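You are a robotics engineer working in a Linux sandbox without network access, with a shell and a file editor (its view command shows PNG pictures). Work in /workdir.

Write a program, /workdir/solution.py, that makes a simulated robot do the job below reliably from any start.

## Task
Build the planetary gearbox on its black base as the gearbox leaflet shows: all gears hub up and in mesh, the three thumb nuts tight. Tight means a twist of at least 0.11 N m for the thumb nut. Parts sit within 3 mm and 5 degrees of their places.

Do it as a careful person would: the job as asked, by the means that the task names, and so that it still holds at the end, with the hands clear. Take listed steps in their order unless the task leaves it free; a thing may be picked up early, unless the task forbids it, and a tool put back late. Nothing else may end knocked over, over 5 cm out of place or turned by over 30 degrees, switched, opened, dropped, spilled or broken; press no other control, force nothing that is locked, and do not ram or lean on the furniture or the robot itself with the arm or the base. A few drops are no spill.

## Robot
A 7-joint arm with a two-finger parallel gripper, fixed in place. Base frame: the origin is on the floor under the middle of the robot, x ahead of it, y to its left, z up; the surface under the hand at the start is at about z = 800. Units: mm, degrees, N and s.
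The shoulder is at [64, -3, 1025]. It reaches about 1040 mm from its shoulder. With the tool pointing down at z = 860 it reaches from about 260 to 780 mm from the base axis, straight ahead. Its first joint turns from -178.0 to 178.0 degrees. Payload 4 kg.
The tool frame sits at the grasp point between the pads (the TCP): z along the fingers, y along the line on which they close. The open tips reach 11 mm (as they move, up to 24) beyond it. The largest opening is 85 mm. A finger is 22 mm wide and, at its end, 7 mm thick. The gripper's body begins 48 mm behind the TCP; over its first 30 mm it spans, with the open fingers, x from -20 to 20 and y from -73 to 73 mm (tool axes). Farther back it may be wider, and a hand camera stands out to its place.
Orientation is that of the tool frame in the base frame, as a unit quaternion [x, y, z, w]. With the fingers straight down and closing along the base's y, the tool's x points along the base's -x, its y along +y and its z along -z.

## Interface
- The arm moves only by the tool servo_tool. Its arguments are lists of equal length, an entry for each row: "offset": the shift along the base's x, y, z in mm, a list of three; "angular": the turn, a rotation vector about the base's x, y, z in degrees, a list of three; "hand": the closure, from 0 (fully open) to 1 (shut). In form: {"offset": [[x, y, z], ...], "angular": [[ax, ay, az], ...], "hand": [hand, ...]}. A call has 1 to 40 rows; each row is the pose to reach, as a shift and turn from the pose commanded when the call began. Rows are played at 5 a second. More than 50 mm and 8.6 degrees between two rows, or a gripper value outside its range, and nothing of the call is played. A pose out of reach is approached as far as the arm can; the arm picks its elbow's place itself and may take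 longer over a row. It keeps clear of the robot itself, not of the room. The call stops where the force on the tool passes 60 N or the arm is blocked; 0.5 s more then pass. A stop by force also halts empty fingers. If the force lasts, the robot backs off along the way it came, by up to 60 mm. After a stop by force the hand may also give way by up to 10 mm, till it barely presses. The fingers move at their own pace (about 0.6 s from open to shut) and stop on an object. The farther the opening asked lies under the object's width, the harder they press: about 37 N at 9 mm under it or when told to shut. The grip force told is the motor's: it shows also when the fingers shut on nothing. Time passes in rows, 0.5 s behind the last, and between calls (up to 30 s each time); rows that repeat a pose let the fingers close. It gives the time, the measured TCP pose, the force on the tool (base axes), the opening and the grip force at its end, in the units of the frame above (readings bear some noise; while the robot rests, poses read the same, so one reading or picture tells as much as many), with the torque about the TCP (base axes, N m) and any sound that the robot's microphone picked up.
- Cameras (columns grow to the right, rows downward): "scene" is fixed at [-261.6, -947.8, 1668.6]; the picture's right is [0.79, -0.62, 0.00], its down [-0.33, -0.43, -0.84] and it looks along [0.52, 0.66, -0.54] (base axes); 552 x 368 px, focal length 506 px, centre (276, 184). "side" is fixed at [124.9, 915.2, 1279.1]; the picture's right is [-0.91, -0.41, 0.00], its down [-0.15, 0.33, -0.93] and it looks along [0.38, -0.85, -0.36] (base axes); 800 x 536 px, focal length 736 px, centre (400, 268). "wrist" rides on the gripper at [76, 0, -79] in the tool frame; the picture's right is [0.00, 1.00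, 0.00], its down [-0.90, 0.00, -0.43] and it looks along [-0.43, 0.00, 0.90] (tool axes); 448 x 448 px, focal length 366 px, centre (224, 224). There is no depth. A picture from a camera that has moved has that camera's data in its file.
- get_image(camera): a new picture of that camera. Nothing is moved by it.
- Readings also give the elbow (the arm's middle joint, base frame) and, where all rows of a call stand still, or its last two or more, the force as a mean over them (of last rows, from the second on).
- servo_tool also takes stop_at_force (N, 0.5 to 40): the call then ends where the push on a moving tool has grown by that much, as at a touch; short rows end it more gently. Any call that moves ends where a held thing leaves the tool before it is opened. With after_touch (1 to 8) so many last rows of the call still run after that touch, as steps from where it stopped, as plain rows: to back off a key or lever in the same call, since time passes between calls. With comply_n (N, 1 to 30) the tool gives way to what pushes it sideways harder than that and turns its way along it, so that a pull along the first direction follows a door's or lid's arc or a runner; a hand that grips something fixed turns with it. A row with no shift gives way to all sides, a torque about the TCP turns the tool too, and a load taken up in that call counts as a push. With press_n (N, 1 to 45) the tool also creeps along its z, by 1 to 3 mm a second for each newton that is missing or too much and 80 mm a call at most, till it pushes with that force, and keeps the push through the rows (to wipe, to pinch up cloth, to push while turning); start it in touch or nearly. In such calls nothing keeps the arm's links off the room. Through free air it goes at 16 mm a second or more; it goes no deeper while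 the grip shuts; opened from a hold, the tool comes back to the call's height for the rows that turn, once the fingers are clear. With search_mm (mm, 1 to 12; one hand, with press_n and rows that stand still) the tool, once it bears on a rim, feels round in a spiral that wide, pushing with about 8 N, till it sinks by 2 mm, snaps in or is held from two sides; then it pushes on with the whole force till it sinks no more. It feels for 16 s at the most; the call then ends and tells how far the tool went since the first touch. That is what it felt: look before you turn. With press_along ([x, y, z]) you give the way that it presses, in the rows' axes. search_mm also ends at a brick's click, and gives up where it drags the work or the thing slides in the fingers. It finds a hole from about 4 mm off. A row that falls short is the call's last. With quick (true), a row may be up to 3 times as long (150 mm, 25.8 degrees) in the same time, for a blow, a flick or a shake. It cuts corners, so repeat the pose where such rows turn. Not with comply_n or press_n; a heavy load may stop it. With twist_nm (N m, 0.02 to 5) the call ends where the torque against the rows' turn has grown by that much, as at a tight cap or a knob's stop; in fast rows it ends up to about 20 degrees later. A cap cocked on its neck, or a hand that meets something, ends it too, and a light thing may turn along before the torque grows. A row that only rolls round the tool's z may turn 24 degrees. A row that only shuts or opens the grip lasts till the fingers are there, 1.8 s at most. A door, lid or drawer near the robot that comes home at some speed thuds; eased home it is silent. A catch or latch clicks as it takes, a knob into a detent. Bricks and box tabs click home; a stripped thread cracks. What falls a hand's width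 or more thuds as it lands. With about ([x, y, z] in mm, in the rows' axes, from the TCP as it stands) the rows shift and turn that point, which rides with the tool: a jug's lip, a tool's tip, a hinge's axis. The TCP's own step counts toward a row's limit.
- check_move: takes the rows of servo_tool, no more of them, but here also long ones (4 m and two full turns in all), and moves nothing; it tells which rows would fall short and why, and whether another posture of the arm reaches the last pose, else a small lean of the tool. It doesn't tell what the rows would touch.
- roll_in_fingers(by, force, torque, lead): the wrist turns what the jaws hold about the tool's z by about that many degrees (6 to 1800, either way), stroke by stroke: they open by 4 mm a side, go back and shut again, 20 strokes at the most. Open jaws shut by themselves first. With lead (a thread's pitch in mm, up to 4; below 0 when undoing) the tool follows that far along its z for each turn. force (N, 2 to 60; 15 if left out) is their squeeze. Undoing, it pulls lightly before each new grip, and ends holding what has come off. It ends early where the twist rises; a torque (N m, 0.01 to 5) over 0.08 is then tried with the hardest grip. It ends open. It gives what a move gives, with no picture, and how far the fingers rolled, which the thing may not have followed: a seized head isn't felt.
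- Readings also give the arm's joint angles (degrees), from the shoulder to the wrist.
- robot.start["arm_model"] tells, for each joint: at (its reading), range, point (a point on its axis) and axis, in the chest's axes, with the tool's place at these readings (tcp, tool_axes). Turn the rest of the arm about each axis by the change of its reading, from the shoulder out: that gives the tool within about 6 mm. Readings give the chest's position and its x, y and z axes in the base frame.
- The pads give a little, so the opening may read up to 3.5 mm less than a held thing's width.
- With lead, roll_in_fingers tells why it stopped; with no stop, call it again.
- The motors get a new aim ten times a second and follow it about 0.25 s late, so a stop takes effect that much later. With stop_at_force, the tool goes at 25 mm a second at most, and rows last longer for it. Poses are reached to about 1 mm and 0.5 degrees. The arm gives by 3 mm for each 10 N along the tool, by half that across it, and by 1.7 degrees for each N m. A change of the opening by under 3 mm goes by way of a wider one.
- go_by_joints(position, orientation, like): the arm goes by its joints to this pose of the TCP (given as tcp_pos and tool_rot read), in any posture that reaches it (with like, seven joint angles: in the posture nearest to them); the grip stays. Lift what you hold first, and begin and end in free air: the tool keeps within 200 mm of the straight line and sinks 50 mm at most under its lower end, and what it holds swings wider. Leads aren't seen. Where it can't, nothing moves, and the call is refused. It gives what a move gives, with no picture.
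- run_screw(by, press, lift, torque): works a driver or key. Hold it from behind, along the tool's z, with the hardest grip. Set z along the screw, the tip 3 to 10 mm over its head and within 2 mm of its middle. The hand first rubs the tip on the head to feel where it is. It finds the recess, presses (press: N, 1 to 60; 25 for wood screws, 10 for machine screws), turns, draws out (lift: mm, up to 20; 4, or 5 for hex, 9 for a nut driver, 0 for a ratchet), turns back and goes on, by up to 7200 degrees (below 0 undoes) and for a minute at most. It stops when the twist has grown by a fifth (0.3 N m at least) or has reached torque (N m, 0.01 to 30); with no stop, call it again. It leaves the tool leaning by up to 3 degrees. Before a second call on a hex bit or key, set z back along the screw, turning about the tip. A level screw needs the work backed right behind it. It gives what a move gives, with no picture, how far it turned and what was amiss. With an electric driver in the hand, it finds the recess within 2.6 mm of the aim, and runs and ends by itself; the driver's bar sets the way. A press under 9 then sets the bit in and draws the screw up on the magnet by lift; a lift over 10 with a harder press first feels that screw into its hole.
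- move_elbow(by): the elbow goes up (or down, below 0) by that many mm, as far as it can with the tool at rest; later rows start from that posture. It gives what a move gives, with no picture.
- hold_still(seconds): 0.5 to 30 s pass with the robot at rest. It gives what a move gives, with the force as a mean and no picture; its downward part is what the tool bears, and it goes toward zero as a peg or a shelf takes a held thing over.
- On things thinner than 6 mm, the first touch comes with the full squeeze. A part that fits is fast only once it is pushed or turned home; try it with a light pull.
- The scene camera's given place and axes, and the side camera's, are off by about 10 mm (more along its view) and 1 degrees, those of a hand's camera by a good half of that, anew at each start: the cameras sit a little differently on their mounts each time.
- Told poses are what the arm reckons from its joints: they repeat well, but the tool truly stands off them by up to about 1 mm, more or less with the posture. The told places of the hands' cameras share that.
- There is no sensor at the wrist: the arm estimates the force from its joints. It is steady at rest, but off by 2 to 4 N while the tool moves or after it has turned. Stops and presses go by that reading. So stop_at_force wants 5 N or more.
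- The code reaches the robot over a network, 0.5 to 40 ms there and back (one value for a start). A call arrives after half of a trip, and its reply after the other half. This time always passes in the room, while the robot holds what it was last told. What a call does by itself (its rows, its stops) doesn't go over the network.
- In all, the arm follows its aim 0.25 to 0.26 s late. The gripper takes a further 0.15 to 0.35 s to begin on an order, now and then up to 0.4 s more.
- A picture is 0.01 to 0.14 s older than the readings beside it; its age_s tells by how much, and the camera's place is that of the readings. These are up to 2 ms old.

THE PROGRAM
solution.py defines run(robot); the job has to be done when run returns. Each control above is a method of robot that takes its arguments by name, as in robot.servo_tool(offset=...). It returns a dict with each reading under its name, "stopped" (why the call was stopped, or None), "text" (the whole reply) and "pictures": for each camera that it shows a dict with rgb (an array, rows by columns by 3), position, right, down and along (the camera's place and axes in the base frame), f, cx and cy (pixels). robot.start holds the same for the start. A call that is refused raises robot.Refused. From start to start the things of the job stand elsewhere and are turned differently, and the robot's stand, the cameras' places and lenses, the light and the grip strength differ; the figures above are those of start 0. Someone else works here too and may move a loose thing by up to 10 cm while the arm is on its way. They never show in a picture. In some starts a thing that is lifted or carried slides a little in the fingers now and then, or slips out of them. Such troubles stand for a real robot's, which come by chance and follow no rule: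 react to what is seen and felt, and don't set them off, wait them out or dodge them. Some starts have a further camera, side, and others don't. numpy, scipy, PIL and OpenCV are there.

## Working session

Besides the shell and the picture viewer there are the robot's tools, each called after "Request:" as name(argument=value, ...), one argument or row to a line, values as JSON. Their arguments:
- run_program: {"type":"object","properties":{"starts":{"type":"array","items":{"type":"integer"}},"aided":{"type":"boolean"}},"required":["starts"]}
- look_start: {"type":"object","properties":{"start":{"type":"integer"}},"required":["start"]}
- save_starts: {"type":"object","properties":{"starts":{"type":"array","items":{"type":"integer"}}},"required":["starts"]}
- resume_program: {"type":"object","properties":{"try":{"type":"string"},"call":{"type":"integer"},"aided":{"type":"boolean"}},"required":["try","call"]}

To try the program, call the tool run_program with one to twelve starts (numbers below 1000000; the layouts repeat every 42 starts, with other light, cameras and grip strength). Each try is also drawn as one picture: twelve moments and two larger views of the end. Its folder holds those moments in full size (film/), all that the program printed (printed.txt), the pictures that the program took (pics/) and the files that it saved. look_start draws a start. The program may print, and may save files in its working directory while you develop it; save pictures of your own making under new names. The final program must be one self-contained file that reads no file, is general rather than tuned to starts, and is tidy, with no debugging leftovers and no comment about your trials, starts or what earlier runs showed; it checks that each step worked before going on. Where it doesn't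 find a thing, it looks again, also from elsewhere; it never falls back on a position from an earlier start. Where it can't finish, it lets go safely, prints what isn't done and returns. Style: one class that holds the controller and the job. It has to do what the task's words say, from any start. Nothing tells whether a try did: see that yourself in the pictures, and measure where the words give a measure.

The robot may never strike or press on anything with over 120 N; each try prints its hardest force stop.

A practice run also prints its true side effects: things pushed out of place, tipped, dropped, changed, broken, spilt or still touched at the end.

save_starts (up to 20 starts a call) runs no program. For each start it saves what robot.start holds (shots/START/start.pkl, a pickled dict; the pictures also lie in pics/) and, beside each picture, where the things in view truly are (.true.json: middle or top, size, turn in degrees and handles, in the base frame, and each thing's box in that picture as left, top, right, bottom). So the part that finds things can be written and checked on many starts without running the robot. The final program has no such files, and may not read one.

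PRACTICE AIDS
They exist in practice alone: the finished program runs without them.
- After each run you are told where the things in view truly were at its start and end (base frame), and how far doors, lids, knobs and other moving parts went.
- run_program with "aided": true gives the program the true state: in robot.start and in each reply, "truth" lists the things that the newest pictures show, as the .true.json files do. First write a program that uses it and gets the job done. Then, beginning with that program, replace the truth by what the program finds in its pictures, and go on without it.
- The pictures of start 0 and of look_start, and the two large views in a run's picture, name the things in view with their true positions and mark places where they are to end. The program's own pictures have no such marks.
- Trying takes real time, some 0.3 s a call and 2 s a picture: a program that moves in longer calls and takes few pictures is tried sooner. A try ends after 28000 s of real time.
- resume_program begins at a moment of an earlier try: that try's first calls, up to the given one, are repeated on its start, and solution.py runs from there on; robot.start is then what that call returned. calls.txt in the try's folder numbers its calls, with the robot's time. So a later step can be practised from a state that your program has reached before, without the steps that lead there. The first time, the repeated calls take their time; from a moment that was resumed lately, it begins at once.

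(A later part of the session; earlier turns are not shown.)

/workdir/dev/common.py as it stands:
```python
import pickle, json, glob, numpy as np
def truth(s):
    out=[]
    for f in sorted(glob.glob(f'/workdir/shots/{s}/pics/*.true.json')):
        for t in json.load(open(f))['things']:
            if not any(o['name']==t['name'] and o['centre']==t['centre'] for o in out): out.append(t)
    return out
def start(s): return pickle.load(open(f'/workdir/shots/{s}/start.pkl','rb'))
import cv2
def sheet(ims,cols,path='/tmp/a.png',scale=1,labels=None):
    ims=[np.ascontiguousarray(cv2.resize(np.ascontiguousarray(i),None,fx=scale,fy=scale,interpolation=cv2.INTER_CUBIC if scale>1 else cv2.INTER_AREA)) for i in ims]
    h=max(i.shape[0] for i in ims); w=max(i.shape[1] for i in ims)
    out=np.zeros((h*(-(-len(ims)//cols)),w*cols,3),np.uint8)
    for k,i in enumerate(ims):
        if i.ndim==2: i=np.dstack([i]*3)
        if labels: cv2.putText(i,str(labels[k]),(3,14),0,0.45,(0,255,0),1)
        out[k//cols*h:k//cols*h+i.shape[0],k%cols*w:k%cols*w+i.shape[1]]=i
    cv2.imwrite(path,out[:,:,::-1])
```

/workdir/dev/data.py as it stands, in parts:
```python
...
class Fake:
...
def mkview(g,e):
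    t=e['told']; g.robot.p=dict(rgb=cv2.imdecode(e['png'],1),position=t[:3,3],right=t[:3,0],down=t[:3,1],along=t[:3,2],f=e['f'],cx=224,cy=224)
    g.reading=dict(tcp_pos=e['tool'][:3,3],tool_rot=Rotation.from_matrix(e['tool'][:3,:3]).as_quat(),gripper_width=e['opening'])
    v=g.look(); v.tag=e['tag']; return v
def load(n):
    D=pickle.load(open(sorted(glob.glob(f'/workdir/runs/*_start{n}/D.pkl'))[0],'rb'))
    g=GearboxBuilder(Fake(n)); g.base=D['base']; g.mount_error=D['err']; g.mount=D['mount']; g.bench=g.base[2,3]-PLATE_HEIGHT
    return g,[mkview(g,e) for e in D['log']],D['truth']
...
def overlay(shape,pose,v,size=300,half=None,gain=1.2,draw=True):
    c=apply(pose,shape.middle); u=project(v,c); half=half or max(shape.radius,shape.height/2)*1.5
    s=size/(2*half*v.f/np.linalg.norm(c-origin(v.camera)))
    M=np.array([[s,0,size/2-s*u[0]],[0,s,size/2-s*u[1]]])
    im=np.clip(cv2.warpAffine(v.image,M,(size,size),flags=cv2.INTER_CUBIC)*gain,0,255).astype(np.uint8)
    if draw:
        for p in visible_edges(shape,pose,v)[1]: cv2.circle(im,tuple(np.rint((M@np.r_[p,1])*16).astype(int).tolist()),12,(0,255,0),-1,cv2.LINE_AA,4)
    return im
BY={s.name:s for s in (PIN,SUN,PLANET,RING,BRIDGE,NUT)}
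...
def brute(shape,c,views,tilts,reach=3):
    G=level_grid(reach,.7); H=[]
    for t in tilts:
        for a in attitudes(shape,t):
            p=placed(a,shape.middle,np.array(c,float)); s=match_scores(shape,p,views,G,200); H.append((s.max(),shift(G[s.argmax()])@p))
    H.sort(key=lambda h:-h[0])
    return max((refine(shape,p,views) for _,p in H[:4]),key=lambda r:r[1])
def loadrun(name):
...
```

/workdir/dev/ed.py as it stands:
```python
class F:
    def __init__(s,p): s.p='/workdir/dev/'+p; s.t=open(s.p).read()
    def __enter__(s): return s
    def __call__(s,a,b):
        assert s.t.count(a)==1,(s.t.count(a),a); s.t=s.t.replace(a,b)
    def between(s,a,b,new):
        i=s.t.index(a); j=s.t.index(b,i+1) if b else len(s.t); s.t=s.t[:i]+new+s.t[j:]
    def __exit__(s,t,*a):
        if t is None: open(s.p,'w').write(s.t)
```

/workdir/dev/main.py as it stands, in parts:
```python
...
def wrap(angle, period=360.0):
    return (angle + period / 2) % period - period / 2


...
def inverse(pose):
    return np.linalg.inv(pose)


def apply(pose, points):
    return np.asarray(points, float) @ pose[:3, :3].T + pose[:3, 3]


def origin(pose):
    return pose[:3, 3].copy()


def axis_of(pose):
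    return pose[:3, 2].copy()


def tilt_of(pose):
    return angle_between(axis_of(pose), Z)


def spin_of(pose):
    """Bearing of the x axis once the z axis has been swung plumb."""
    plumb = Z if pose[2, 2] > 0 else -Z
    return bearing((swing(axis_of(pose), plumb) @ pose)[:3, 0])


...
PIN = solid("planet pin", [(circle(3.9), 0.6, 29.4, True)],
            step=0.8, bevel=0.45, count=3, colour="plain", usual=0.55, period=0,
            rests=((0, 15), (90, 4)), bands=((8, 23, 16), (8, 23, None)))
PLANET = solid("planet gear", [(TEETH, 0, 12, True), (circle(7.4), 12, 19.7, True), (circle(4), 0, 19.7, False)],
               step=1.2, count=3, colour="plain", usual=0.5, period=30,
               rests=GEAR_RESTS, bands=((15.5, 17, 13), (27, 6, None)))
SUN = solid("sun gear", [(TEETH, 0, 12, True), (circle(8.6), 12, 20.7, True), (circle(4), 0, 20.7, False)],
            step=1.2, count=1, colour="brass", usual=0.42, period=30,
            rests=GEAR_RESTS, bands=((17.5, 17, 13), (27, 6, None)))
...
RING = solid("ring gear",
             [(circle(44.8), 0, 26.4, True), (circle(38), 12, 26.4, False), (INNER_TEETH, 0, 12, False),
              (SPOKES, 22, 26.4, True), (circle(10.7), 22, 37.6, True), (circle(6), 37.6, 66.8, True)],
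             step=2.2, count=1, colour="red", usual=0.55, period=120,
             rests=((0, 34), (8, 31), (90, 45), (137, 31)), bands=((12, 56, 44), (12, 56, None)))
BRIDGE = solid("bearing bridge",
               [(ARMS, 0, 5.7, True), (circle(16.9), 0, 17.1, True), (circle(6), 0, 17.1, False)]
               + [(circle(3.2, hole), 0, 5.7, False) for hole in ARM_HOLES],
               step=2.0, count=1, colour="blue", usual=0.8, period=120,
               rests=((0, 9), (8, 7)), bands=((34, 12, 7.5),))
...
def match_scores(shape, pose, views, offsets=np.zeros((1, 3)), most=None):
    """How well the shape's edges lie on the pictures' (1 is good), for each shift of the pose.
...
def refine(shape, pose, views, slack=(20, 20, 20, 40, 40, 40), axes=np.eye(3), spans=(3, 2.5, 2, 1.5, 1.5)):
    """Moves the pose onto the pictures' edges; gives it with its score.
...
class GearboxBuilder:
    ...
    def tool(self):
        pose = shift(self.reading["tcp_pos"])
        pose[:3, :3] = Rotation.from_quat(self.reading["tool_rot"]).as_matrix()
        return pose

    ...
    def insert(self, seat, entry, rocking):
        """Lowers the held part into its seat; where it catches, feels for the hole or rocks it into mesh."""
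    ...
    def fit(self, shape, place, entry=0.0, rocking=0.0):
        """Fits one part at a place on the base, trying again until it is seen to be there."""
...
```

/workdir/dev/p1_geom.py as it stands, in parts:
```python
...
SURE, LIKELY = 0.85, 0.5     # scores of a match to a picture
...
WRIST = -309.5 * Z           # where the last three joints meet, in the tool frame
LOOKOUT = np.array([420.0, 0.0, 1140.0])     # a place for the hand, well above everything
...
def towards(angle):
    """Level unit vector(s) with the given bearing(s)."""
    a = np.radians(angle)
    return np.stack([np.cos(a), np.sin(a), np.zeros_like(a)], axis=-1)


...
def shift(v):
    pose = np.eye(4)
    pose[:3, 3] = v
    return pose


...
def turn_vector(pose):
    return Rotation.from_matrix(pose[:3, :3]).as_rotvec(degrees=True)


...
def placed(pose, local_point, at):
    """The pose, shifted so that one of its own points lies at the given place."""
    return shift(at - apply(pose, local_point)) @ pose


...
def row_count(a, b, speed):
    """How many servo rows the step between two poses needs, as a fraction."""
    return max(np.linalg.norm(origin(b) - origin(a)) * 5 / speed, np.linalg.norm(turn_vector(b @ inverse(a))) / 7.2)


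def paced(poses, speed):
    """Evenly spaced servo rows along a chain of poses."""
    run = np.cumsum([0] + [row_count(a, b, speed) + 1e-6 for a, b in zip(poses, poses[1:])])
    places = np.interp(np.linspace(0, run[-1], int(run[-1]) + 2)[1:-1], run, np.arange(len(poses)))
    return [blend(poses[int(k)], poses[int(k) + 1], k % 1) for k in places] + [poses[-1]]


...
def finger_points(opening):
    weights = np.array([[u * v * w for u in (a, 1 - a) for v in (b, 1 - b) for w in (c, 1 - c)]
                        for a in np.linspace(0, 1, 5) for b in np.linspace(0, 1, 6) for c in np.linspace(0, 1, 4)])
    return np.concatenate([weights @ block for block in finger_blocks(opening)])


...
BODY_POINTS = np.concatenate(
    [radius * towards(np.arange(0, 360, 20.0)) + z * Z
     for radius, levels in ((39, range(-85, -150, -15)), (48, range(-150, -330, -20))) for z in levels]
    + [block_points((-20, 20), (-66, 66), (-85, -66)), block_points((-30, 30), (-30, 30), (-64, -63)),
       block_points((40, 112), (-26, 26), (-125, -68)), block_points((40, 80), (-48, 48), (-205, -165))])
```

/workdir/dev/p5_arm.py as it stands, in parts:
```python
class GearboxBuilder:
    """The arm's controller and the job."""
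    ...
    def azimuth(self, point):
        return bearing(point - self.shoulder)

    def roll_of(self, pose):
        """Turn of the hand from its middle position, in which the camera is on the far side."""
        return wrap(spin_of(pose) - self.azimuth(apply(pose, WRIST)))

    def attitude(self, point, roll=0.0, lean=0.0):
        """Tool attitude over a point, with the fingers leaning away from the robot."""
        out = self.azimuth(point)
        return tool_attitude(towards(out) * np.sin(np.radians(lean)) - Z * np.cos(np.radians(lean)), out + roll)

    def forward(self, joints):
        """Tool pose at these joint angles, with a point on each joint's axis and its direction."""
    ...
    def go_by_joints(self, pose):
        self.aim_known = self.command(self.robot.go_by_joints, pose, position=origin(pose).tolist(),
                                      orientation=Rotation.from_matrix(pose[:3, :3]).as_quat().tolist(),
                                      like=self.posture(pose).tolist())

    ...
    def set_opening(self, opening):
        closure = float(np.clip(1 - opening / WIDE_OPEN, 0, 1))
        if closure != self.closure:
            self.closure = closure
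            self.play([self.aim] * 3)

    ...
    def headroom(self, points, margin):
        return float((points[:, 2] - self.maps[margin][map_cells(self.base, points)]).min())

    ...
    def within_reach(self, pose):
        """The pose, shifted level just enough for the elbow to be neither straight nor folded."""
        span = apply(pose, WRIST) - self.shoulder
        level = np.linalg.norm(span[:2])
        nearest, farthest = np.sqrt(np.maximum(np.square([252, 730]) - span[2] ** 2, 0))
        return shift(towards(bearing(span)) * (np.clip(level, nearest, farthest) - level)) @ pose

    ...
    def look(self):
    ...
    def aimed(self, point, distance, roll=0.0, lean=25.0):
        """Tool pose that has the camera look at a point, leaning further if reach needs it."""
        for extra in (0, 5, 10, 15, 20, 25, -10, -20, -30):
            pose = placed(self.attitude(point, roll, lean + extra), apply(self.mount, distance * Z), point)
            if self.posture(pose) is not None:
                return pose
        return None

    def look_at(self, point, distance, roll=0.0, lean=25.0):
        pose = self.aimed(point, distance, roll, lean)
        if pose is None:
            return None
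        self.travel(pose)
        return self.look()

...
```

```bash
cd /workdir/runs; cat > ../dev/seg.sh <<'E'
#!/bin/bash
# seg.sh run from to
awk -v a=$2 -v b=$3 '{n=$1; gsub(/[#@]/,"",n); if(($1~/^[#@]/) && n+0>=a && n+0<=b) print}' /workdir/runs/$1/log.txt | sed -E "s/\{'position'.*\]\} ->/->/; s/\{'(stops so|out of r).*//; s/ T\[[^]]*\]//; s/ q\[[^]]*\]//; s/ +/ /g; s/stop_at_force/stop/" | cut -c1-${4:-190}
E
chmod +x ../dev/seg.sh; S=../dev/seg.sh; $S 012_start5 289 298; echo; $S 012_start5 430 437; echo; $S 012_start33 366 387; echo; $S 012_start41 410 428; echo; $S 012_start1 84 91
```

```text
@289 v90 INSPECT True bearing bridge [261.82 -18.63 816.51] tilt 0.22 score 1.06 was 1.06
 #290 470.4 servo 3r [0. 0. 0.] [-0. -0. 0.] -> [260.8, -36.3, 935.3] F[-1.3, 0.2, -0.4] w45.2/0.1 
 #291 474.9 servo 20r [ 7.79 17.21 -47.07] [ 12.6 0. 118.9] -> [269.3, -18.7, 887.9] F[0.9, -0.4, 0.7] w45.2/0.1 
 #293 475.9 servo 2r [ -1.5 -0.11 -13.92] [-0. -0. 0.1] -> [267.4, -18.8, 873.8] F[1.5, 0.0, 1.1] w45.2/0.1 
 #294 478.0 servo 8r [ -4.12 0.4 -33.75] [0. 0. 0.] {'stop': 10} -> [263.1, -19.1, 839.9] F[-0.8, -0.3, 0.6] w45.2/0.1 
 #295 479.5 servo 3r [0. 0. 0.] [0. 0. 0.] -> [263.2, -19.1, 840.0] F[-0.3, -0.6, 0.6] w33.9/28.2 
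@296 v92 CHECK_GRIP bearing bridge [-0.39 0.57 -0. ] [-0.06 0.19 0.2 ] 1.06
 #297 480.9 servo 4r [ 0. 0. 30.] [0. 0. 0.] -> [263.4, -18.5, 870.2] F[-0.1, -0.1, -2.0] w0.0/20.8 
@297 v92 PICK False bearing bridge [262.02 -18.93 816.48] pitch 7.00 roll -0.02 gap 11 w 0.00 20.80
 #298 483.0 servo 3r [0. 0. 0.] [0. 0. 0.] -> [263.4, -18.5, 870.2] F[-0.1, -0.1, -2.1] w85.0/0.0 

 #430 696.2 servo 8r [ -1.31 -0.83 -11.29] [ 0.3 -1. -42.8] -> [472.0, 346.4, 876.5] F[0.4, 0.6, -0.9] w33.1/0.0 
 #431 698.0 move_ {'by': 400} -> [472.3, 346.7, 876.5] F[-0.6, 1.0, -1.1] w33.1/0.0 
 #432 699.6 go_by -> [472.1, 346.5, 876.4] F[1.6, 0.1, -2.5] w33.1/0.0 
 #434 700.5 servo 2r [ -0.07 0.14 -14.02] [ 0. 0. -0.] -> [471.7, 346.2, 861.9] F[1.1, 1.0, -0.6] w33.1/0.1 
 #435 702.0 servo 8r [ 0. 0. -34.] [-0. 0. -0.] {'stop': 10} -> [472.4, 347.1, 850.5] F[-0.4, 0.2, 1.4] w33.1/0.1 stopped in row 5: TOUCH 
 #436 703.4 servo 9r [ 0. 0. -22.27] [-0. 0. -0.] {'stop': 10} -> [472.2, 347.5, 850.3] F[0.2, -0.8, -0.9] w33.1/0.1 stopped in row 4: TOUCH 
 #437 704.5 servo 3r [ 0. 0. 25.93] [-0. 0. -0.] -> [471.4, 346.6, 875.8] F[-0.1, -1.4, -3.0] w33.1/0.1 
@437 v133 PICK False thumb nut [471.98 346.64 807.17] pitch 0.00 roll -56.92 gap 11 w 33.10 0.10
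@437 v133 EMPTY_HAND None

 #366 621.4 servo 8r [ -0.44 2.44 -33.91] [ 0. -0. -0.] {'stop': 10} -> [585.5, -324.3, 836.6] F[-0.7, 0.8, -0.1] w45.2/0.2 
 #367 622.9 servo 3r [0. 0. 0.] [ 0. -0. -0.] -> [585.7, -324.4, 837.6] F[0.1, -0.5, 1.6] w33.7/21.6 
@368 v107 CHECK_GRIP bearing bridge [-0.69 -0.6 -0.03] [ 0.02 -0.25 1.01] 0.80
 #369 624.3 servo 4r [ 0. 0. 30.] [ 0. -0. -0.] -> [585.1, -324.4, 867.2] F[-1.1, -2.4, 0.0] w33.7/21.0 
@369 v107 PICK True bearing bridge [ 585.46 -322.4 814.23] pitch 0.00 roll 2.13 gap 11 w 33.70 21.00
 #370 628.2 servo 17r [ 77.82 378.93 112.64] [ -4.5 -0.2 -20.8] -> [663.5, 54.9, 978.7] F[1.3, 0.1, -0.3] w33.7/21.8 
@371 v108 CHECK_GRIP bearing bridge [-0.61 -0.26 -0.03] [ 0.01 -0.04 0.47] 0.74
 #372 629.6 servo 4r [ 0.18 -0.61 -10.02] [-0. -0. 0.5] {'stop': 10} -> [663.3, 54.0, 969.6] F[-0.6, 1.1, -1.0] w33.7/21.6 
 #373 632.1 servo 24r [ 0. 0. -35.29] [ 0. 0. -0.] {'stop': 9} -> [664.2, 53.7, 962.3] F[0.6, -0.9, -0.4] w33.7/21.9 stopped in row 10: TOUCH 
 #374 635.4 servo 19r [ 0. 0. -28.] [ 0. 0. -0.] {'stop': 9} -> [663.6, 55.4, 949.3] F[-4.8, 0.9, 1.5] w33.7/21.5 stopped in row 14: TOUCH 
@374 v108 LOWER 10.00
 #375 640.0 servo 20r [0. 0. 0.] [ 0. 0. -0.] {'press_n': 4} -> [663.9, 54.1, 949.4] F[-2.9, -0.4, 2.1] w33.3/21.8 
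 #376 641.6 servo 11r [ 0. 0. -15.09] [ 0. 0. -0.] {'stop': 9} -> [664.2, 54.0, 949.3] F[0.5, 0.0, 1.8] w33.3/22.1 stopped in row 6: TOUCH 
 #377 643.3 servo 11r [ 0. 0. -14.99] [ 0. 0. -0.] {'stop': 9} -> [664.4, 53.6, 949.6] F[-0.4, 1.1, 1.7] w33.3/21.8 stopped in row 6: TOUCH 
@377 v108 LOWER 10.29
 #378 647.9 servo 20r [0. 0. 0.] [ 0. 0. -0.] {'press_n': 4} -> [664.1, 53.9, 949.7] F[1.3, 0.9, 3.9] w32.6/21.5 
 #379 649.4 servo 11r [ 0. 0. -15.39] [ 0. -0. -0.] {'stop': 9} -> [663.8, 54.3, 949.6] F[1.2, -0.6, 1.2] w32.6/21.9 stopped in row 5: TOUCH 
 #380 651.0 servo 11r [ 0. 0. -15.3] [ 0. -0. -0.] {'stop': 9} -> [663.8, 54.3, 949.6] F[0.1, 0.3, 1.7] w32.6/22.1 stopped in row 5: TOUCH 
@380 v108 LOWER 10.30
 #381 668.2 servo 3r [0. 0. 0.] [ 0. -0. -0.] {'press_n': 8, 'search_mm': 4} -> [659.2, 51.5, 950.1] F[7.1, 6.4, 5.0] w32.6/22.0 {'the tool went since the first touch': [-4.7, -2.6, 0.5]}
 #382 669.9 servo 11r [ 0. 0. -15.8] [ 0. 0. -0.] {'stop': 9} -> [659.5, 52.0, 950.0] F[-0.2, 1.3, 0.4] w32.6/21.7 stopped in row 6: TOUCH 
 #383 671.6 servo 11r [ 0. 0. -15.69] [ 0. 0. -0.] {'stop': 9} -> [659.5, 52.0, 949.9] F[0.2, 0.7, 0.6] w32.6/21.9 stopped in row 6: TOUCH 
@383 v108 LOWER 10.59
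 #384 676.2 servo 20r [0. 0. 0.] [ 0. 0. -0.] {'press_n': 4} -> [660.2, 51.7, 949.9] F[-0.7, 0.6, 1.3] w32.6/22.1 
 #385 677.9 servo 11r [ 0. 0. -15.6] [-0. 0. 0.] {'stop': 9} -> [660.3, 51.8, 949.8] F[0.7, 1.4, 0.9] w32.6/21.6 stopped in row 6: TOUCH 
 #386 679.6 servo 11r [ 0. 0. -15.49] [-0. 0. 0.] {'stop': 9} -> [660.1, 51.9, 949.8] F[1.0, 1.5, 0.5] w32.6/21.5 stopped in row 6: TOUCH 
@386 v108 LOWER 10.49
 #387 681.9 servo 9r [ 0. 0. 29.51] [-0. 0. 0.] -> [659.5, 51.3, 979.1] F[1.9, 0.8, 0.4] w32.6/22.0 
@387 v108 INSERT False

 #410 669.3 servo 12r [-14.6 8.05 -1.24] [ -2.4 -13.6 -60.1] -> [576.9, -195.8, 873.4] F[3.4, 1.5, -0.7] w85.2/0.1 
@411 v126 INSPECT True thumb nut [ 588.21 -202.34 809.66] tilt 45.62 score 0.87 was 0.87
@411 v126 PLAN_MOVE [ 504.43 -205.52 836.27] tilt 160.0 spin -45.1 part [ 513.45 -214.56 808.74] tilt 0.0 spin -40.0
 #412 674.6 servo 3r [0. 0. 0.] [-0. 0. -0.] -> [576.8, -195.8, 873.5] F[2.6, 1.1, -1.9] w33.2/0.1 
 #413 679.4 servo 22r [ 37.67 -11.17 2.94] [ 22.4 16.9 131. ] -> [610.6, -205.3, 876.3] F[1.6, 0.7, 0.3] w33.2/0.0 
 #414 680.8 servo 4r [-4.65 1.56 25. ] [-0. -0. 0.] -> [604.2, -203.6, 900.3] F[3.5, 0.9, -1.6] w33.2/0.0 
@414 v126 PICK False thumb nut [ 588.21 -202.34 809.66] pitch 20.00 roll 8.64 gap 11 w 33.20 0.00
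@414 v126 EMPTY_HAND None
 #415 682.9 servo 3r [0. 0. 0.] [-0. -0. 0.] -> [604.2, -203.6, 900.2] F[4.3, 0.9, -1.2] w84.8/0.1 
 #416 684.9 servo 7r [-12.47 -2.96 -27.12] [ 2.3 -21.1 18. ] -> [593.1, -206.6, 874.4] F[0.9, 1.2, -0.2] w84.8/0.0 
 #417 685.7 go_by -> [594.2, -206.5, 875.1] F[2.3, -1.6, -0.6] w84.8/0.0 
 #419 688.7 servo 12r [-13.79 7.22 -0.27] [ -7.3 -11.8 60.1] -> [579.4, -199.9, 874.2] F[2.4, -1.1, -1.1] w84.8/0.0 
@420 v128 INSPECT True thumb nut [ 588.05 -202.07 809.75] tilt 46.12 score 0.93 was 0.93
@420 v128 PLAN_MOVE [ 508.82 -208.56 837.85] tilt 150.0 spin -52.3 part [ 513.45 -214.56 808.74] tilt 0.0 spin -40.0
 #421 694.2 servo 3r [0. 0. 0.] [0. 0. 0.] -> [579.5, -199.8, 874.0] F[2.6, -1.2, -1.3] w33.2/0.1 
 #422 697.8 servo 15r [31.53 -8.05 2.53] [ 1.4 20.6 -82.9] -> [610.8, -206.7, 876.1] F[1.1, 1.7, 1.7] w33.2/0.0 
 #424 698.8 servo 2r [ -3.39 0.96 -13.43] [-0. -0. 0.1] -> [607.8, -206.3, 863.0] F[1.3, 0.9, 0.0] w33.2/0.1 
 #425 700.9 servo 8r [ -9.18 2.14 -32.67] [0. 0. 0.] {'stop': 10} -> [598.5, -204.5, 830.3] F[1.4, 0.9, -1.3] w33.2/0.1 
 #426 702.4 servo 3r [0. 0. 0.] [0. 0. 0.] -> [598.4, -204.5, 830.2] F[1.1, 1.3, -0.2] w21.6/30.7 
@427 v130 CHECK_GRIP thumb nut [ 0.43 -0.48 0. ] [-0.01 0. -2.14] 0.98
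 #428 703.8 servo 4r [ 0. 0. 30.] [0. 0. 0.] -> [598.2, -204.6, 860.7] F[2.0, 0.6, -0.4] w0.0/24.1 
@428 v130 PICK False thumb nut [ 588.45 -202.05 809.76] pitch 30.00 roll 6.52 gap 11 w 0.00 24.10

 #84 147.3 servo 4r [ 0. 0. 30.] [ 0. 0. -0.] -> [334.5, 104.6, 870.2] F[-1.1, 0.0, -1.2] w8.0/40.5 
@84 v34 PICK True planet pin [334.92 104.3 814.08] pitch 0.00 roll 0.35 gap 11 w 8.00 40.50
 #85 150.4 servo 13r [189.87 121.16 50.07] [-0.2 0.4 13.8] -> [524.8, 226.2, 919.9] F[-0.7, 0.9, -0.7] w8.0/40.8 
@86 v35 CHECK_GRIP planet pin [-0.54 -0.03 -0. ] [-0. 0.12 -0.09] 1.28
 #87 151.9 servo 4r [ 0.53 0.33 -10.01] [-0.1 0.1 -0.1] {'stop': 10} -> [525.3, 226.3, 910.1] F[0.5, 0.3, 0.1] w8.0/40.9 
 #88 153.8 servo 13r [ 0. 0. -18.82] [ 0. 0. -0.] {'stop': 9} -> [525.5, 226.4, 905.6] F[0.6, 0.1, 1.3] w8.0/40.3 stopped in row 7: TOUCH 
 #89 155.4 servo 10r [ 0. 0. -14.32] [ 0. 0. -0.] {'stop': 9} -> [525.6, 226.5, 905.6] F[-1.3, -0.2, 0.0] w8.0/40.9 stopped in row 5: TOUCH 
@89 v35 LOWER 9.32
 #90 160.8 servo 3r [0. 0. 0.] [ 0. 0. -0.] {'press_n': 8, 'search_mm': 4} -> [525.2, 224.4, 895.7] F[0.0, 0.2, 0.9] w8.0/41.0 stopped in row 3: it sank and bears again, or is held from two 
 #91 162.2 servo 4r [ 0. 0. -4.41] [-0. -0. -0.] {'stop': 9} -> [525.2, 224.4, 895.6] F[-1.5, -0.5, 7.1] w8.0/40.6 
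@91 v35 LOWER -0.69
@91 v35 INSERT True
```

```bash
cd /workdir/dev; export OMP_NUM_THREADS=1 OPENBLAS_NUM_THREADS=1; ./seg.sh 012_start1 73 83 | grep -v "move_"; ./seg.sh 012_start33 355 365 | grep @
cat > /tmp/a.py <<'E'
import sys; sys.path.insert(0,'/workdir/dev')
from data import *
np.set_printoptions(precision=2,suppress=True,linewidth=200)
ims=[]
g,E=loadrun('012_start1')
for k in (34,35):
    e=E[k]; v=mkview(g,e); print(origin(e['held'][1]),axis_of(e['held'][1]),[ (t['centre'],t['tilt']) for t in e['truth'] if t['name']=='planet pin'],origin(v.tool)); ims.append(overlay(PIN,v.tool@e['held'][1],v,size=400))
g,E=loadrun('012_start5'); ims.append(cv2.resize(cv2.imdecode(E[133]['png'],1),(400,400)))
print([(t['name'],t['centre'],t['size'],t['yaw']) for t in E[133]['truth'] if 'leaf' in t['name'] or 'bin' in t['name']])
g,E=loadrun('012_start33')
for k in (104,105,106):
    e=E[k]; v=mkview(g,e); p=[p for n,p in E[106]['parts'] if n=='bearing bridge'][0]; print(e['tag'],[ (t['centre'],t['tilt'],t['foot_top_z']) for t in e['truth'] if t['name']=='bearing bridge'],tilt_of(p)); ims.append(overlay(BRIDGE,p,v,size=400,half=75))
sheet(ims,3)
E
python3 /tmp/a.py
```

```text
 #73 131.6 servo 18r [-289.03 -460.8 -137.81] [-19.3 29.5 -23.6] -> [330.1, 103.1, 876.4] F[3.3, -0.6, 4.0] w85.1/0.0 
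 #75 135.4 servo 16r [-9.93 7.46 -1.66] [ 7.9 -9.6 -90.1] -> [320.6, 111.2, 875.0] F[2.7, -3.5, 3.0] w85.1/0.0 
@76 v32 INSPECT True planet pin [335.16 104.27 814.06] tilt 0.78 score 1.19 was 1.19
 #77 137.4 servo 3r [0. 0. 0.] [-0. 0. 0.] -> [320.6, 111.1, 875.0] F[3.2, -3.5, 3.0] w19.4/0.1 
 #78 141.1 servo 16r [14.68 -6.43 12.91] [-10.2 4.5 90. ] -> [335.1, 104.7, 887.9] F[2.0, -1.6, 3.0] w19.4/0.1 
 #80 142.2 servo 2r [ -0.32 -0.01 -13.98] [ 0. -0. -0.1] -> [334.8, 104.6, 873.4] F[2.4, -2.6, 4.9] w19.4/0.0 
 #81 144.3 servo 8r [ 0. 0. -34.] [ 0. 0. -0.] {'stop': 10} -> [334.4, 104.4, 839.6] F[0.2, 0.4, -0.9] w19.4/0.0 
 #82 145.8 servo 3r [0. 0. 0.] [ 0. 0. -0.] -> [335.0, 104.7, 840.1] F[-0.5, 0.8, -1.4] w8.0/40.6 
@83 v34 CHECK_GRIP planet pin [-0.33 0.46 0. ] [ 0.02 0.2 -0.1 ] 1.08
@356 v103 CONFIRM True ring gear 1.18
@356 v103 FIT None
@361 v105 INSPECT True bearing bridge [ 585.43 -322.58 814.01] tilt 3.96 score 0.91 was 0.91
[-0.06  0.   40.72] [-0.  0. -1.] [([590.0, 391.0, 815.0], 0), ([561.0, 318.0, 804.0], 90), ([336.0, 105.0, 815.0], 1)] [335.  104.7 840.1]
[-0.39  0.46 40.72] [-0.01  0.   -1.  ] [([590.0, 391.0, 815.0], 0), ([561.0, 318.0, 804.0], 90), ([525.0, 227.0, 895.0], 0)] [524.8 226.2 919.9]
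[('parts bin', [682.0, 239.0, 838.0], [105.0, 139.0, 76.0], -92.0), ('gearbox leaflet', [624.0, 582.0, 933.0], [420.0, 193.0, 265.0], -88.0)]
inspect [([575.0, -315.0, 817.0], 7, [800.0, 835.0])] 3.9621928735104603
inspect [([575.0, -315.0, 817.0], 7, [800.0, 835.0])] 3.9621928735104603
pick [([575.0, -315.0, 817.0], 7, [800.0, 835.0])] 3.9621928735104603
```

View /tmp/a.png

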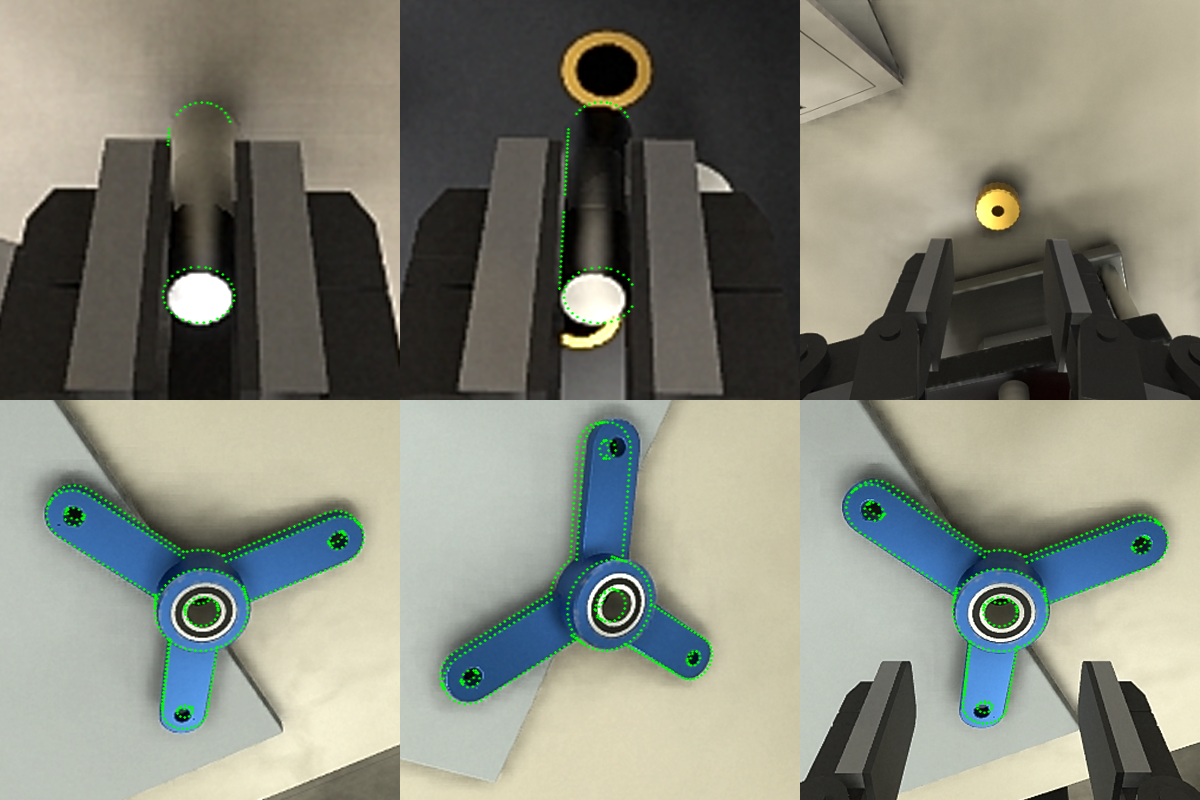

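```bash
cd /workdir/dev; export OMP_NUM_THREADS=1 OPENBLAS_NUM_THREADS=1
cat > /tmp/a.py <<'E'
import sys; sys.path.insert(0,'/workdir/dev')
from data import *
np.set_printoptions(precision=2,suppress=True,linewidth=200)
CAL=pickle.load(open('/tmp/cal.pkl','rb'))
g,E=loadrun('012_start33'); g.base,g.mount_error=CAL[33]
V=[mkview(g,E[k]) for k in (104,105)]; p=[p for n,p in E[106]['parts'] if n=='bearing bridge'][0]
for spans in ((3,2.5,2,1.5,1.5),(6,5,4,3,2,1.5),(8,6,4,3,2,1.5,1.5)):
    q,s=refine(BRIDGE,p,V,(9,9,2,9,9,20),spans=spans); print(spans,origin(q),tilt_of(q),s,[match_scores(BRIDGE,q,[v])[0].round(2) for v in V])
g,E=loadrun('012_start3'); g.base,g.mount_error=CAL[3]
V=[mkview(g,E[k]) for k in (76,77,78)]
p,s=brute(PLANET,[601.7,-98.4,810.7],V,[0]); print(origin(p),s,[match_scores(PLANET,p,[v])[0].round(2) for v in V])
ims=[overlay(PLANET,p,v) for v in V]
g,E=loadrun('012_start40'); g.base,g.mount_error=CAL[40]
K=[k for k,e in enumerate(E) if e['tag']=='read_teeth']
for k in K[1:]:
    v=mkview(g,E[k]); ims.append(overlay(SUN,E[k+1]['fitted'][3][1],v,half=45,gain=1.5,draw=False))
sheet(ims,3)
E
python3 /tmp/a.py
```

```text
(3, 2.5, 2, 1.5, 1.5) [ 586.38 -322.3   807.76] 5.67744445485454 1.0646233366631512 [np.float64(1.05), np.float64(1.08)]
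(6, 5, 4, 3, 2, 1.5) [ 586.44 -322.24  807.89] 6.05553060303548 1.076040123839135 [np.float64(1.06), np.float64(1.09)]
(8, 6, 4, 3, 2, 1.5, 1.5) [ 586.45 -322.23  807.9 ] 6.025288419226576 1.0771629188277907 [np.float64(1.06), np.float64(1.09)]
[601.52 -98.29 800.77] 0.4724834583111877 [np.float64(1.4), np.float64(0.01), np.float64(-0.01)]
```

View /tmp/a.png

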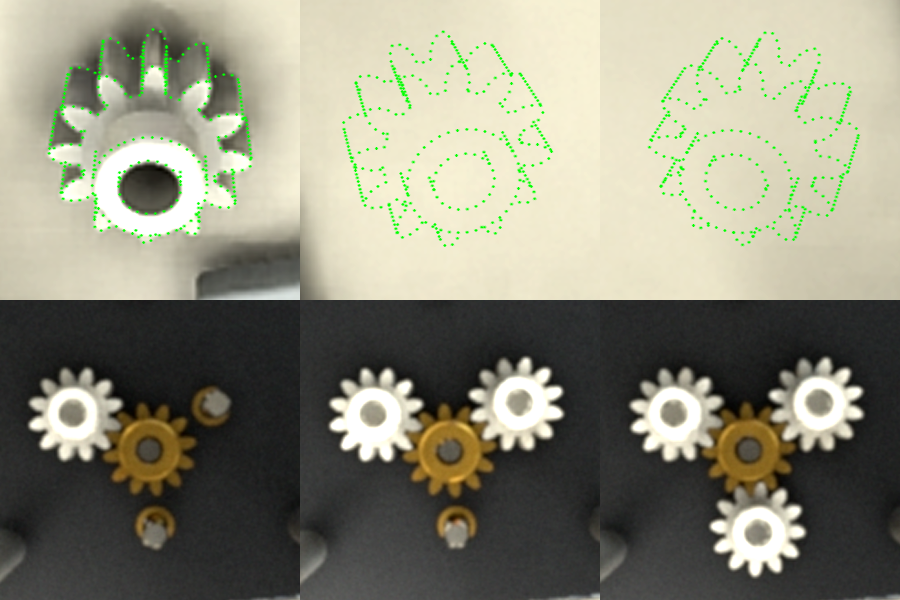

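```bash
cd /workdir/dev; export OMP_NUM_THREADS=1 OPENBLAS_NUM_THREADS=1
cat > t13.py <<'E'
# in-hand slides according to the truth
from data import *
np.set_printoptions(precision=1,suppress=True,linewidth=200)
for d in sorted(sum((glob.glob(f'/workdir/runs/{a}_start*') for a in sys.argv[1:]),[])):
    g,E=loadrun(d.split('/')[-1]); prev=None; n=0
    for k,e in enumerate(E):
        if e['tag']!='check_grip' or not e['held']: prev=None; continue
        sh=BY[e['held'][0]]; c=apply(e['tool']@e['held'][1],sh.middle)
        T=[t for t in e['truth'] if t['name']==sh.name]
        if not T: continue
        t=min(T,key=lambda t:np.linalg.norm(t['centre']-c)); loc=apply(inverse(e['tool']),t['centre']); yaw=wrap(t['yaw']-spin_of(e['tool'])); dt=t['tilt']-tilt_of(e['tool']@e['held'][1])
        if prev is not None:
            n+=1
            if np.linalg.norm(loc-prev[0])>2.0 or abs(dt-prev[2])>2.5 or (abs(wrap(yaw-prev[1]))>2.5 and t['tilt']<3 and prev[3]<3): print(d[-11:],k,sh.name,loc-prev[0],'yaw',round(wrap(yaw-prev[1]),1),'tilt',round(prev[2]),round(dt))
        prev=(loc,yaw,dt,t['tilt'])
E
python3 t13.py 010 012; grep -c "left the tool" ../runs/012*/log.txt | tr '\n' ' '
```

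```text
/010_start8 140 thumb nut [ 1.4 -1.6  0.3] yaw -0.6 tilt 1 1
/012_start2 50 planet pin [ 0.3  2.4 -0.3] yaw -0.3 tilt 2 1
/012_start2 80 planet gear [-1.3 -1.6  0.3] yaw -0.3 tilt 0 0
/012_start2 134 thumb nut [ 0.9 -1.2  2.8] yaw 4.1 tilt -2 1
012_start26 134 thumb nut [ 0.  -0.9  2.3] yaw -2.1 tilt 0 0
012_start33 109 bearing bridge [ 0.2 -1.4 -0.5] yaw -5.5 tilt 1 0
012_start40 84 planet gear [ 0.3 -0.7 -0.2] yaw -23.6 tilt 1 1
012_start40 136 thumb nut [-0.5 -0.6  0.8] yaw 10.8 tilt 1 1
012_start41 155 thumb nut [-1.2 -0.4 -0.1] yaw 8.3 tilt -5 5
/012_start5 68 planet gear [ 1.5 -1.5  0.2] yaw -0.3 tilt 1 1
/012_start5 80 planet gear [ 1.8  0.6 -1. ] yaw -0.6 tilt 1 1
../runs/012_start1/log.txt:0 ../runs/012_start11/log.txt:0 ../runs/012_start2/log.txt:0 ../runs/012_start26/log.txt:0 ../runs/012_start3/log.txt:0 ../runs/012_start33/log.txt:0 ../runs/012_start40/log.txt:0 ../runs/012_start41/log.txt:1 ../runs/012_start5/log.txt:0 
```

```bash
cd /workdir/dev; export OMP_NUM_THREADS=1 OPENBLAS_NUM_THREADS=1; grep -H CHECK_GRIP ../runs/012*/log.txt | awk '$NF<0.62' | cut -c12-120
cat > /tmp/a.py <<'E'
import sys; sys.path.insert(0,'/workdir/dev')
from data import *
np.set_printoptions(precision=2,suppress=True,linewidth=200)
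ims=[]
g,E=loadrun('012_start40')
for k in (82,83,84,85):
    e=E[k]; print(k,e['tag'],round(spin_of(e['tool']),1),e['opening'],[(t['centre'],t['yaw'],t['tilt']) for t in e['truth'] if t['name']=='planet gear'])
    if e['held']: v=mkview(g,e); ims.append(overlay(PLANET,v.tool@e['held'][1],v,size=400))
sheet(ims,3)
E
python3 /tmp/a.py
```

```text
_start1/log.txt:@156 v53 CHECK_GRIP planet pin [-0.28  0.02 -0.03] [0.   0.14 0.47] 0.61
_start1/log.txt:@204 v63 CHECK_GRIP planet pin [-0.49 -0.3   0.03] [0.   0.12 0.65] 0.56
_start1/log.txt:@207 v64 CHECK_GRIP planet pin [ 0.47 -0.27  0.07] [-0.    0.27 -0.29] 0.58
_start1/log.txt:@299 v84 CHECK_GRIP planet pin [-0.66  0.1   0.  ] [-0.    0.01 -0.22] 0.56
_start1/log.txt:@319 v88 CHECK_GRIP planet pin [-0.23 -0.2   0.  ] [-0.01  0.01 -0.02] 0.41
_start26/log.txt:@109 v40 CHECK_GRIP planet pin [-0.06  0.01  0.  ] [-0.    0.02  0.01] 0.46
_start33/log.txt:@113 v40 CHECK_GRIP planet pin [-0.66  0.45  0.  ] [-0.01  0.18  0.07] 0.59
_start33/log.txt:@160 v52 CHECK_GRIP planet pin [ 0.34 -0.05  0.01] [-0.   -0.06  0.12] 0.59
_start33/log.txt:@185 v57 CHECK_GRIP planet pin [-0.75 -0.91  0.  ] [-0.02  0.13  0.07] 0.53
_start33/log.txt:@390 v109 CHECK_GRIP bearing bridge [-0.65  0.24 -0.  ] [-0.01 -0.06 -0.2 ] 0.35
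_start40/log.txt:@255 v78 CHECK_GRIP planet gear [ 0.    0.33 -0.02] [0.01 0.35 0.22] 0.59
_start40/log.txt:@283 v84 CHECK_GRIP planet gear [ 0.15 -0.28  0.  ] [-0.02  0.23  2.41] 0.53
_start5/log.txt:@87 v35 CHECK_GRIP planet pin [ 0.36 -0.19 -0.  ] [-0.03  0.04  0.  ] 0.59
_start5/log.txt:@107 v41 CHECK_GRIP planet pin [ 0.31 -0.03  0.  ] [ 0.   -0.1   0.02] 0.24
82 pick 32.8 25.8 [([575.0, -66.0, 876.0], 132.0, 0), ([425.0, 281.0, 810.0], -59.0, 0), ([575.0, -24.0, 876.0], -140.0, 0)]
83 check_grip 32.3 15.0 [([575.0, -66.0, 876.0], 132.0, 0), ([425.0, 280.0, 810.0], -59.0, 1), ([575.0, -24.0, 876.0], -140.0, 0)]
84 check_grip -16.1 13.9 [([575.0, -66.0, 876.0], 132.0, 0), ([539.0, -45.0, 910.0], -131.0, 1), ([575.0, -24.0, 876.0], -140.0, 0)]
85 confirm -13.9 19.0 [([575.0, -66.0, 876.0], 132.0, 0), ([539.0, -46.0, 876.0], -129.0, 0), ([575.0, -24.0, 876.0], -137.0, 0)]
```

View /tmp/a.png

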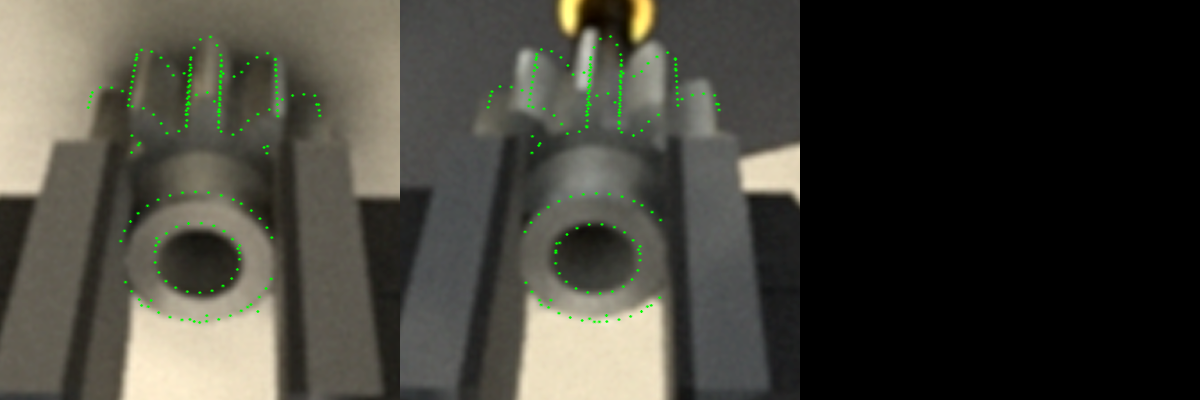

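```bash
cd /workdir/dev; cp -r /workdir/dev /workdir/dev_bak012; cat > /tmp/e.py <<'E'
import sys; sys.path.insert(0,'/workdir/dev')
from ed import F
with F('p5_arm.py') as f:
    f("self.aim, self.aim_known = self.tool, False\n        self.mount =","self.aim = self.tool\n        self.mount =")
    f.between("    def posture(self, pose):","    def set_opening(",'''    def solve(self, pose, joints):
        """Joint angles for the pose with the third joint as given, the wrist bent down and room to spare, or None."""
        joints, moving = np.array(joints, float), [0, 1, 3, 4, 5, 6]
        low, high = np.array(self.arm["range"]).T
        for _ in range(25):
            now, points, axes = self.forward(joints)
            error = np.r_[(origin(pose) - origin(now)) / 300, np.radians(turn_vector(pose @ inverse(now)))]
            if np.linalg.norm(error) < 1e-3:
                inside = (joints > low + [5, 5, 5, 12, 5, 4, 8]) & (joints < high - [5, 5, 5, 2, 5, 4, 8])
                bend = np.cos(np.radians(joints[4])) * np.sin(np.radians(joints[5]))
                return joints if inside.all() and joints[5] > 0 and bend > 0.2 else None
            jacobian = np.c_[np.cross(axes, origin(now) - points) / 300, axes][moving].T
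            step = np.degrees(np.linalg.solve(jacobian.T @ jacobian + 1e-4 * np.eye(6), jacobian.T @ error))
            joints[moving] += step * min(1.0, 25 / np.abs(step).max())
        return None

    def posture(self, pose):
        """Joint angles that reach the pose with the elbow up, or None."""
        return self.solve(pose, [self.azimuth(apply(pose, WRIST)), 35, 0, 80, 0, 65, self.roll_of(pose)])

    def command(self, control, aim=None, **arguments):
        """Calls a control and keeps track of the commanded pose; says whether it ran to its end."""
        try:
            self.reading = control(**arguments)
        except self.robot.Refused:
            return False
        done = not self.reading["stopped"] and "out of reach" not in self.reading["text"]
        self.aim = aim if done and aim is not None else self.tool
        return done

    def play(self, poses, **options):
        """One servo call through these tool poses; says whether it ran to its end."""
        start = self.aim
        done = self.command(self.robot.servo_tool, None if "press_n" in options else poses[-1],
                            offset=[(origin(p) - origin(start)).tolist() for p in poses],
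                            angular=[turn_vector(p @ inverse(start)).tolist() for p in poses],
                            hand=[self.closure] * len(poses), **options)
        if "on the row's line" in self.reading["text"]:
            self.aim = min(paced([start] + poses, 1), key=lambda pose: row_count(pose, self.tool, 50))
        return done

    def glide(self, pose, speed=100.0, **options):
        """Moves straight to a pose and comes to rest; says whether it got there."""
        rows = paced([self.aim, pose], speed) + [pose]
        return all(self.play(rows[k:k + 40], **options) for k in range(0, len(rows), 40))

    def swing_to(self, goal):
        """Moves all joints evenly to a pose, in stages short enough for the arm to take no detour."""
        first, last = np.array(self.reading["joint angles"]), self.posture(goal)
        stages = np.linspace(first, last, int(np.abs(last - first)[:6].max() / 45) + 2)[1:]
        poses = [self.forward(joints)[0] for joints in stages[:-1]] + [goal]
        return all(self.command(self.robot.go_by_joints, pose, position=origin(pose).tolist(), like=joints.tolist(),
                                orientation=Rotation.from_matrix(pose[:3, :3]).as_quat().tolist())
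                   for pose, joints in zip(poses, stages))

''')
    f.between("    def travel(self, goal):","    # ------------------------------------------------------------ the camera",'''    def way_is_clear(self, first, last):
        """Whether the hand and its load pass over everything as the joints move evenly between two postures."""
        points = np.r_[finger_points(self.opening), BODY_POINTS]
        if self.held:
            points = np.r_[points, apply(self.held.grip, self.held.shape.skin[::5])]
        way = np.linspace(first, last, int(np.abs((last - first) * [1, 1, 1, 1, 0.5, 0.5, 0.2]).max()) + 2)
        return not self.maps or all(self.headroom(apply(self.forward(joints)[0], points), 12) > 13
                                    for joints in self.chance.permutation(way))

    def travel(self, goal):
        """Rises as far as need be, swings over and comes down to a pose; says whether it got there."""
        ends, postures = [self.aim, goal], [np.array(self.reading["joint angles"]), self.posture(goal)]
        if postures[1] is None:
            return False
        for level in np.arange(min(self.aim[2, 3], goal[2, 3]), LOOKOUT[2] + 100, 15):
            for k, pose in enumerate((self.aim, goal)):
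                raised = self.within_reach(shift((level - pose[2, 3]) * Z) @ pose)
                joints = self.solve(raised, postures[k]) if level > pose[2, 3] else None
                if joints is not None:
                    ends[k], postures[k] = raised, joints
            if self.way_is_clear(*postures):
                return ((ends[0] is self.aim or self.glide(ends[0])) and self.swing_to(ends[1])
                        and (ends[1] is goal or self.glide(goal)))
        return False

''')
    f.between("    def aimed(self","    # ------------------------------------------------------------ the base",'''    def look_at(self, point, distance, roll=0.0, lean=25.0):
        """A picture with the point in its middle, or None; the hand leans further if reach needs it."""
        for extra in (0, 5, 10, 15, 20, 25, -10, -20, -30):
            if self.travel(placed(self.attitude(point, roll, lean + extra), apply(self.mount, distance * Z), point)):
                return self.look()
        return None

''')
    f("self.go_by_joints(shift(LOOKOUT) @ self.attitude(LOOKOUT))","self.travel(shift(LOOKOUT) @ self.attitude(LOOKOUT))")
    f.between("        for distance, roll, lean in ((300","            if view is None:",'''        for aside, distance, roll, lean in (
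                (0, 300, 0, 25), (110, 290, 0, 25), (-110, 290, 0, 25), (0, 200, 0, 25), (0, 210, -75, 0),
                (0, 210, -150, 0), (0, 220, -140, 22), (0, 210, 0, 0), (0, 210, 75, 0), (0, 220, 140, 22),
                (0, 210, 150, 0), (0, 330, 70, 15)):
            base, self.mount_error = poses(q)
            view = self.look_at(origin(base) + aside * towards(self.azimuth(origin(base)) + 90), distance, roll, lean)
''')
with F('p1_geom.py') as f:
    f("((39, range(-85, -150, -15)),","((44, range(-82, -150, -15)),")
with F('p4_bench.py') as f:
    f("    return max((refine(shape, pose, views, slack) for _, pose in trials), key=lambda fit: fit[1])\n",
      """    best = max((refine(shape, pose, views, slack) for _, pose in trials), key=lambda fit: fit[1])
    return max(best, refine(shape, best[0], views, slack, spans=(6, 5, 4, 3, 2, 1.5)), key=lambda fit: fit[1])
""")
    f("return pose if score > LIKELY else None","return pose if score > 0.75 else None")
    f("    evidence = cv2.GaussianBlur(evidence * allowed, (0, 0), shape.radius * (0.8 if shape is RING or shape is PIN else 0.45))\n",
      "    spread = shape.radius * (0.8 if shape is RING or shape is PIN else 0.45)\n    evidence = cv2.GaussianBlur(evidence * allowed, (0, 0), spread)\n")
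E
python3 /tmp/e.py; export OMP_NUM_THREADS=1 OPENBLAS_NUM_THREADS=1
cat > /tmp/a.py <<'E'
import sys; sys.path.insert(0,'/workdir/dev')
from data import *
np.set_printoptions(precision=0,suppress=True,linewidth=200)
R=[]
for s in range(42):
    g=GearboxBuilder(Fake(s)); q0=np.array(g.reading['joint angles']); q1=g.posture(shift(LOOKOUT)@g.attitude(LOOKOUT))
    P=np.array([origin(g.forward(q)[0]) for q in np.linspace(q0,q1,30)]); R.append(np.r_[P[0],P[:,2].min(),q0])
R=np.array(R); print(R.min(0),R.max(0))
E
python3 /tmp/a.py
```

```text
[ 133. -273. 1069. 1069. -120.  -34.  -71.   64.  -34.   81. -164.] [ 502.  386. 1177. 1140.  118.   34.   97.   91.   32.  106.  160.]
```

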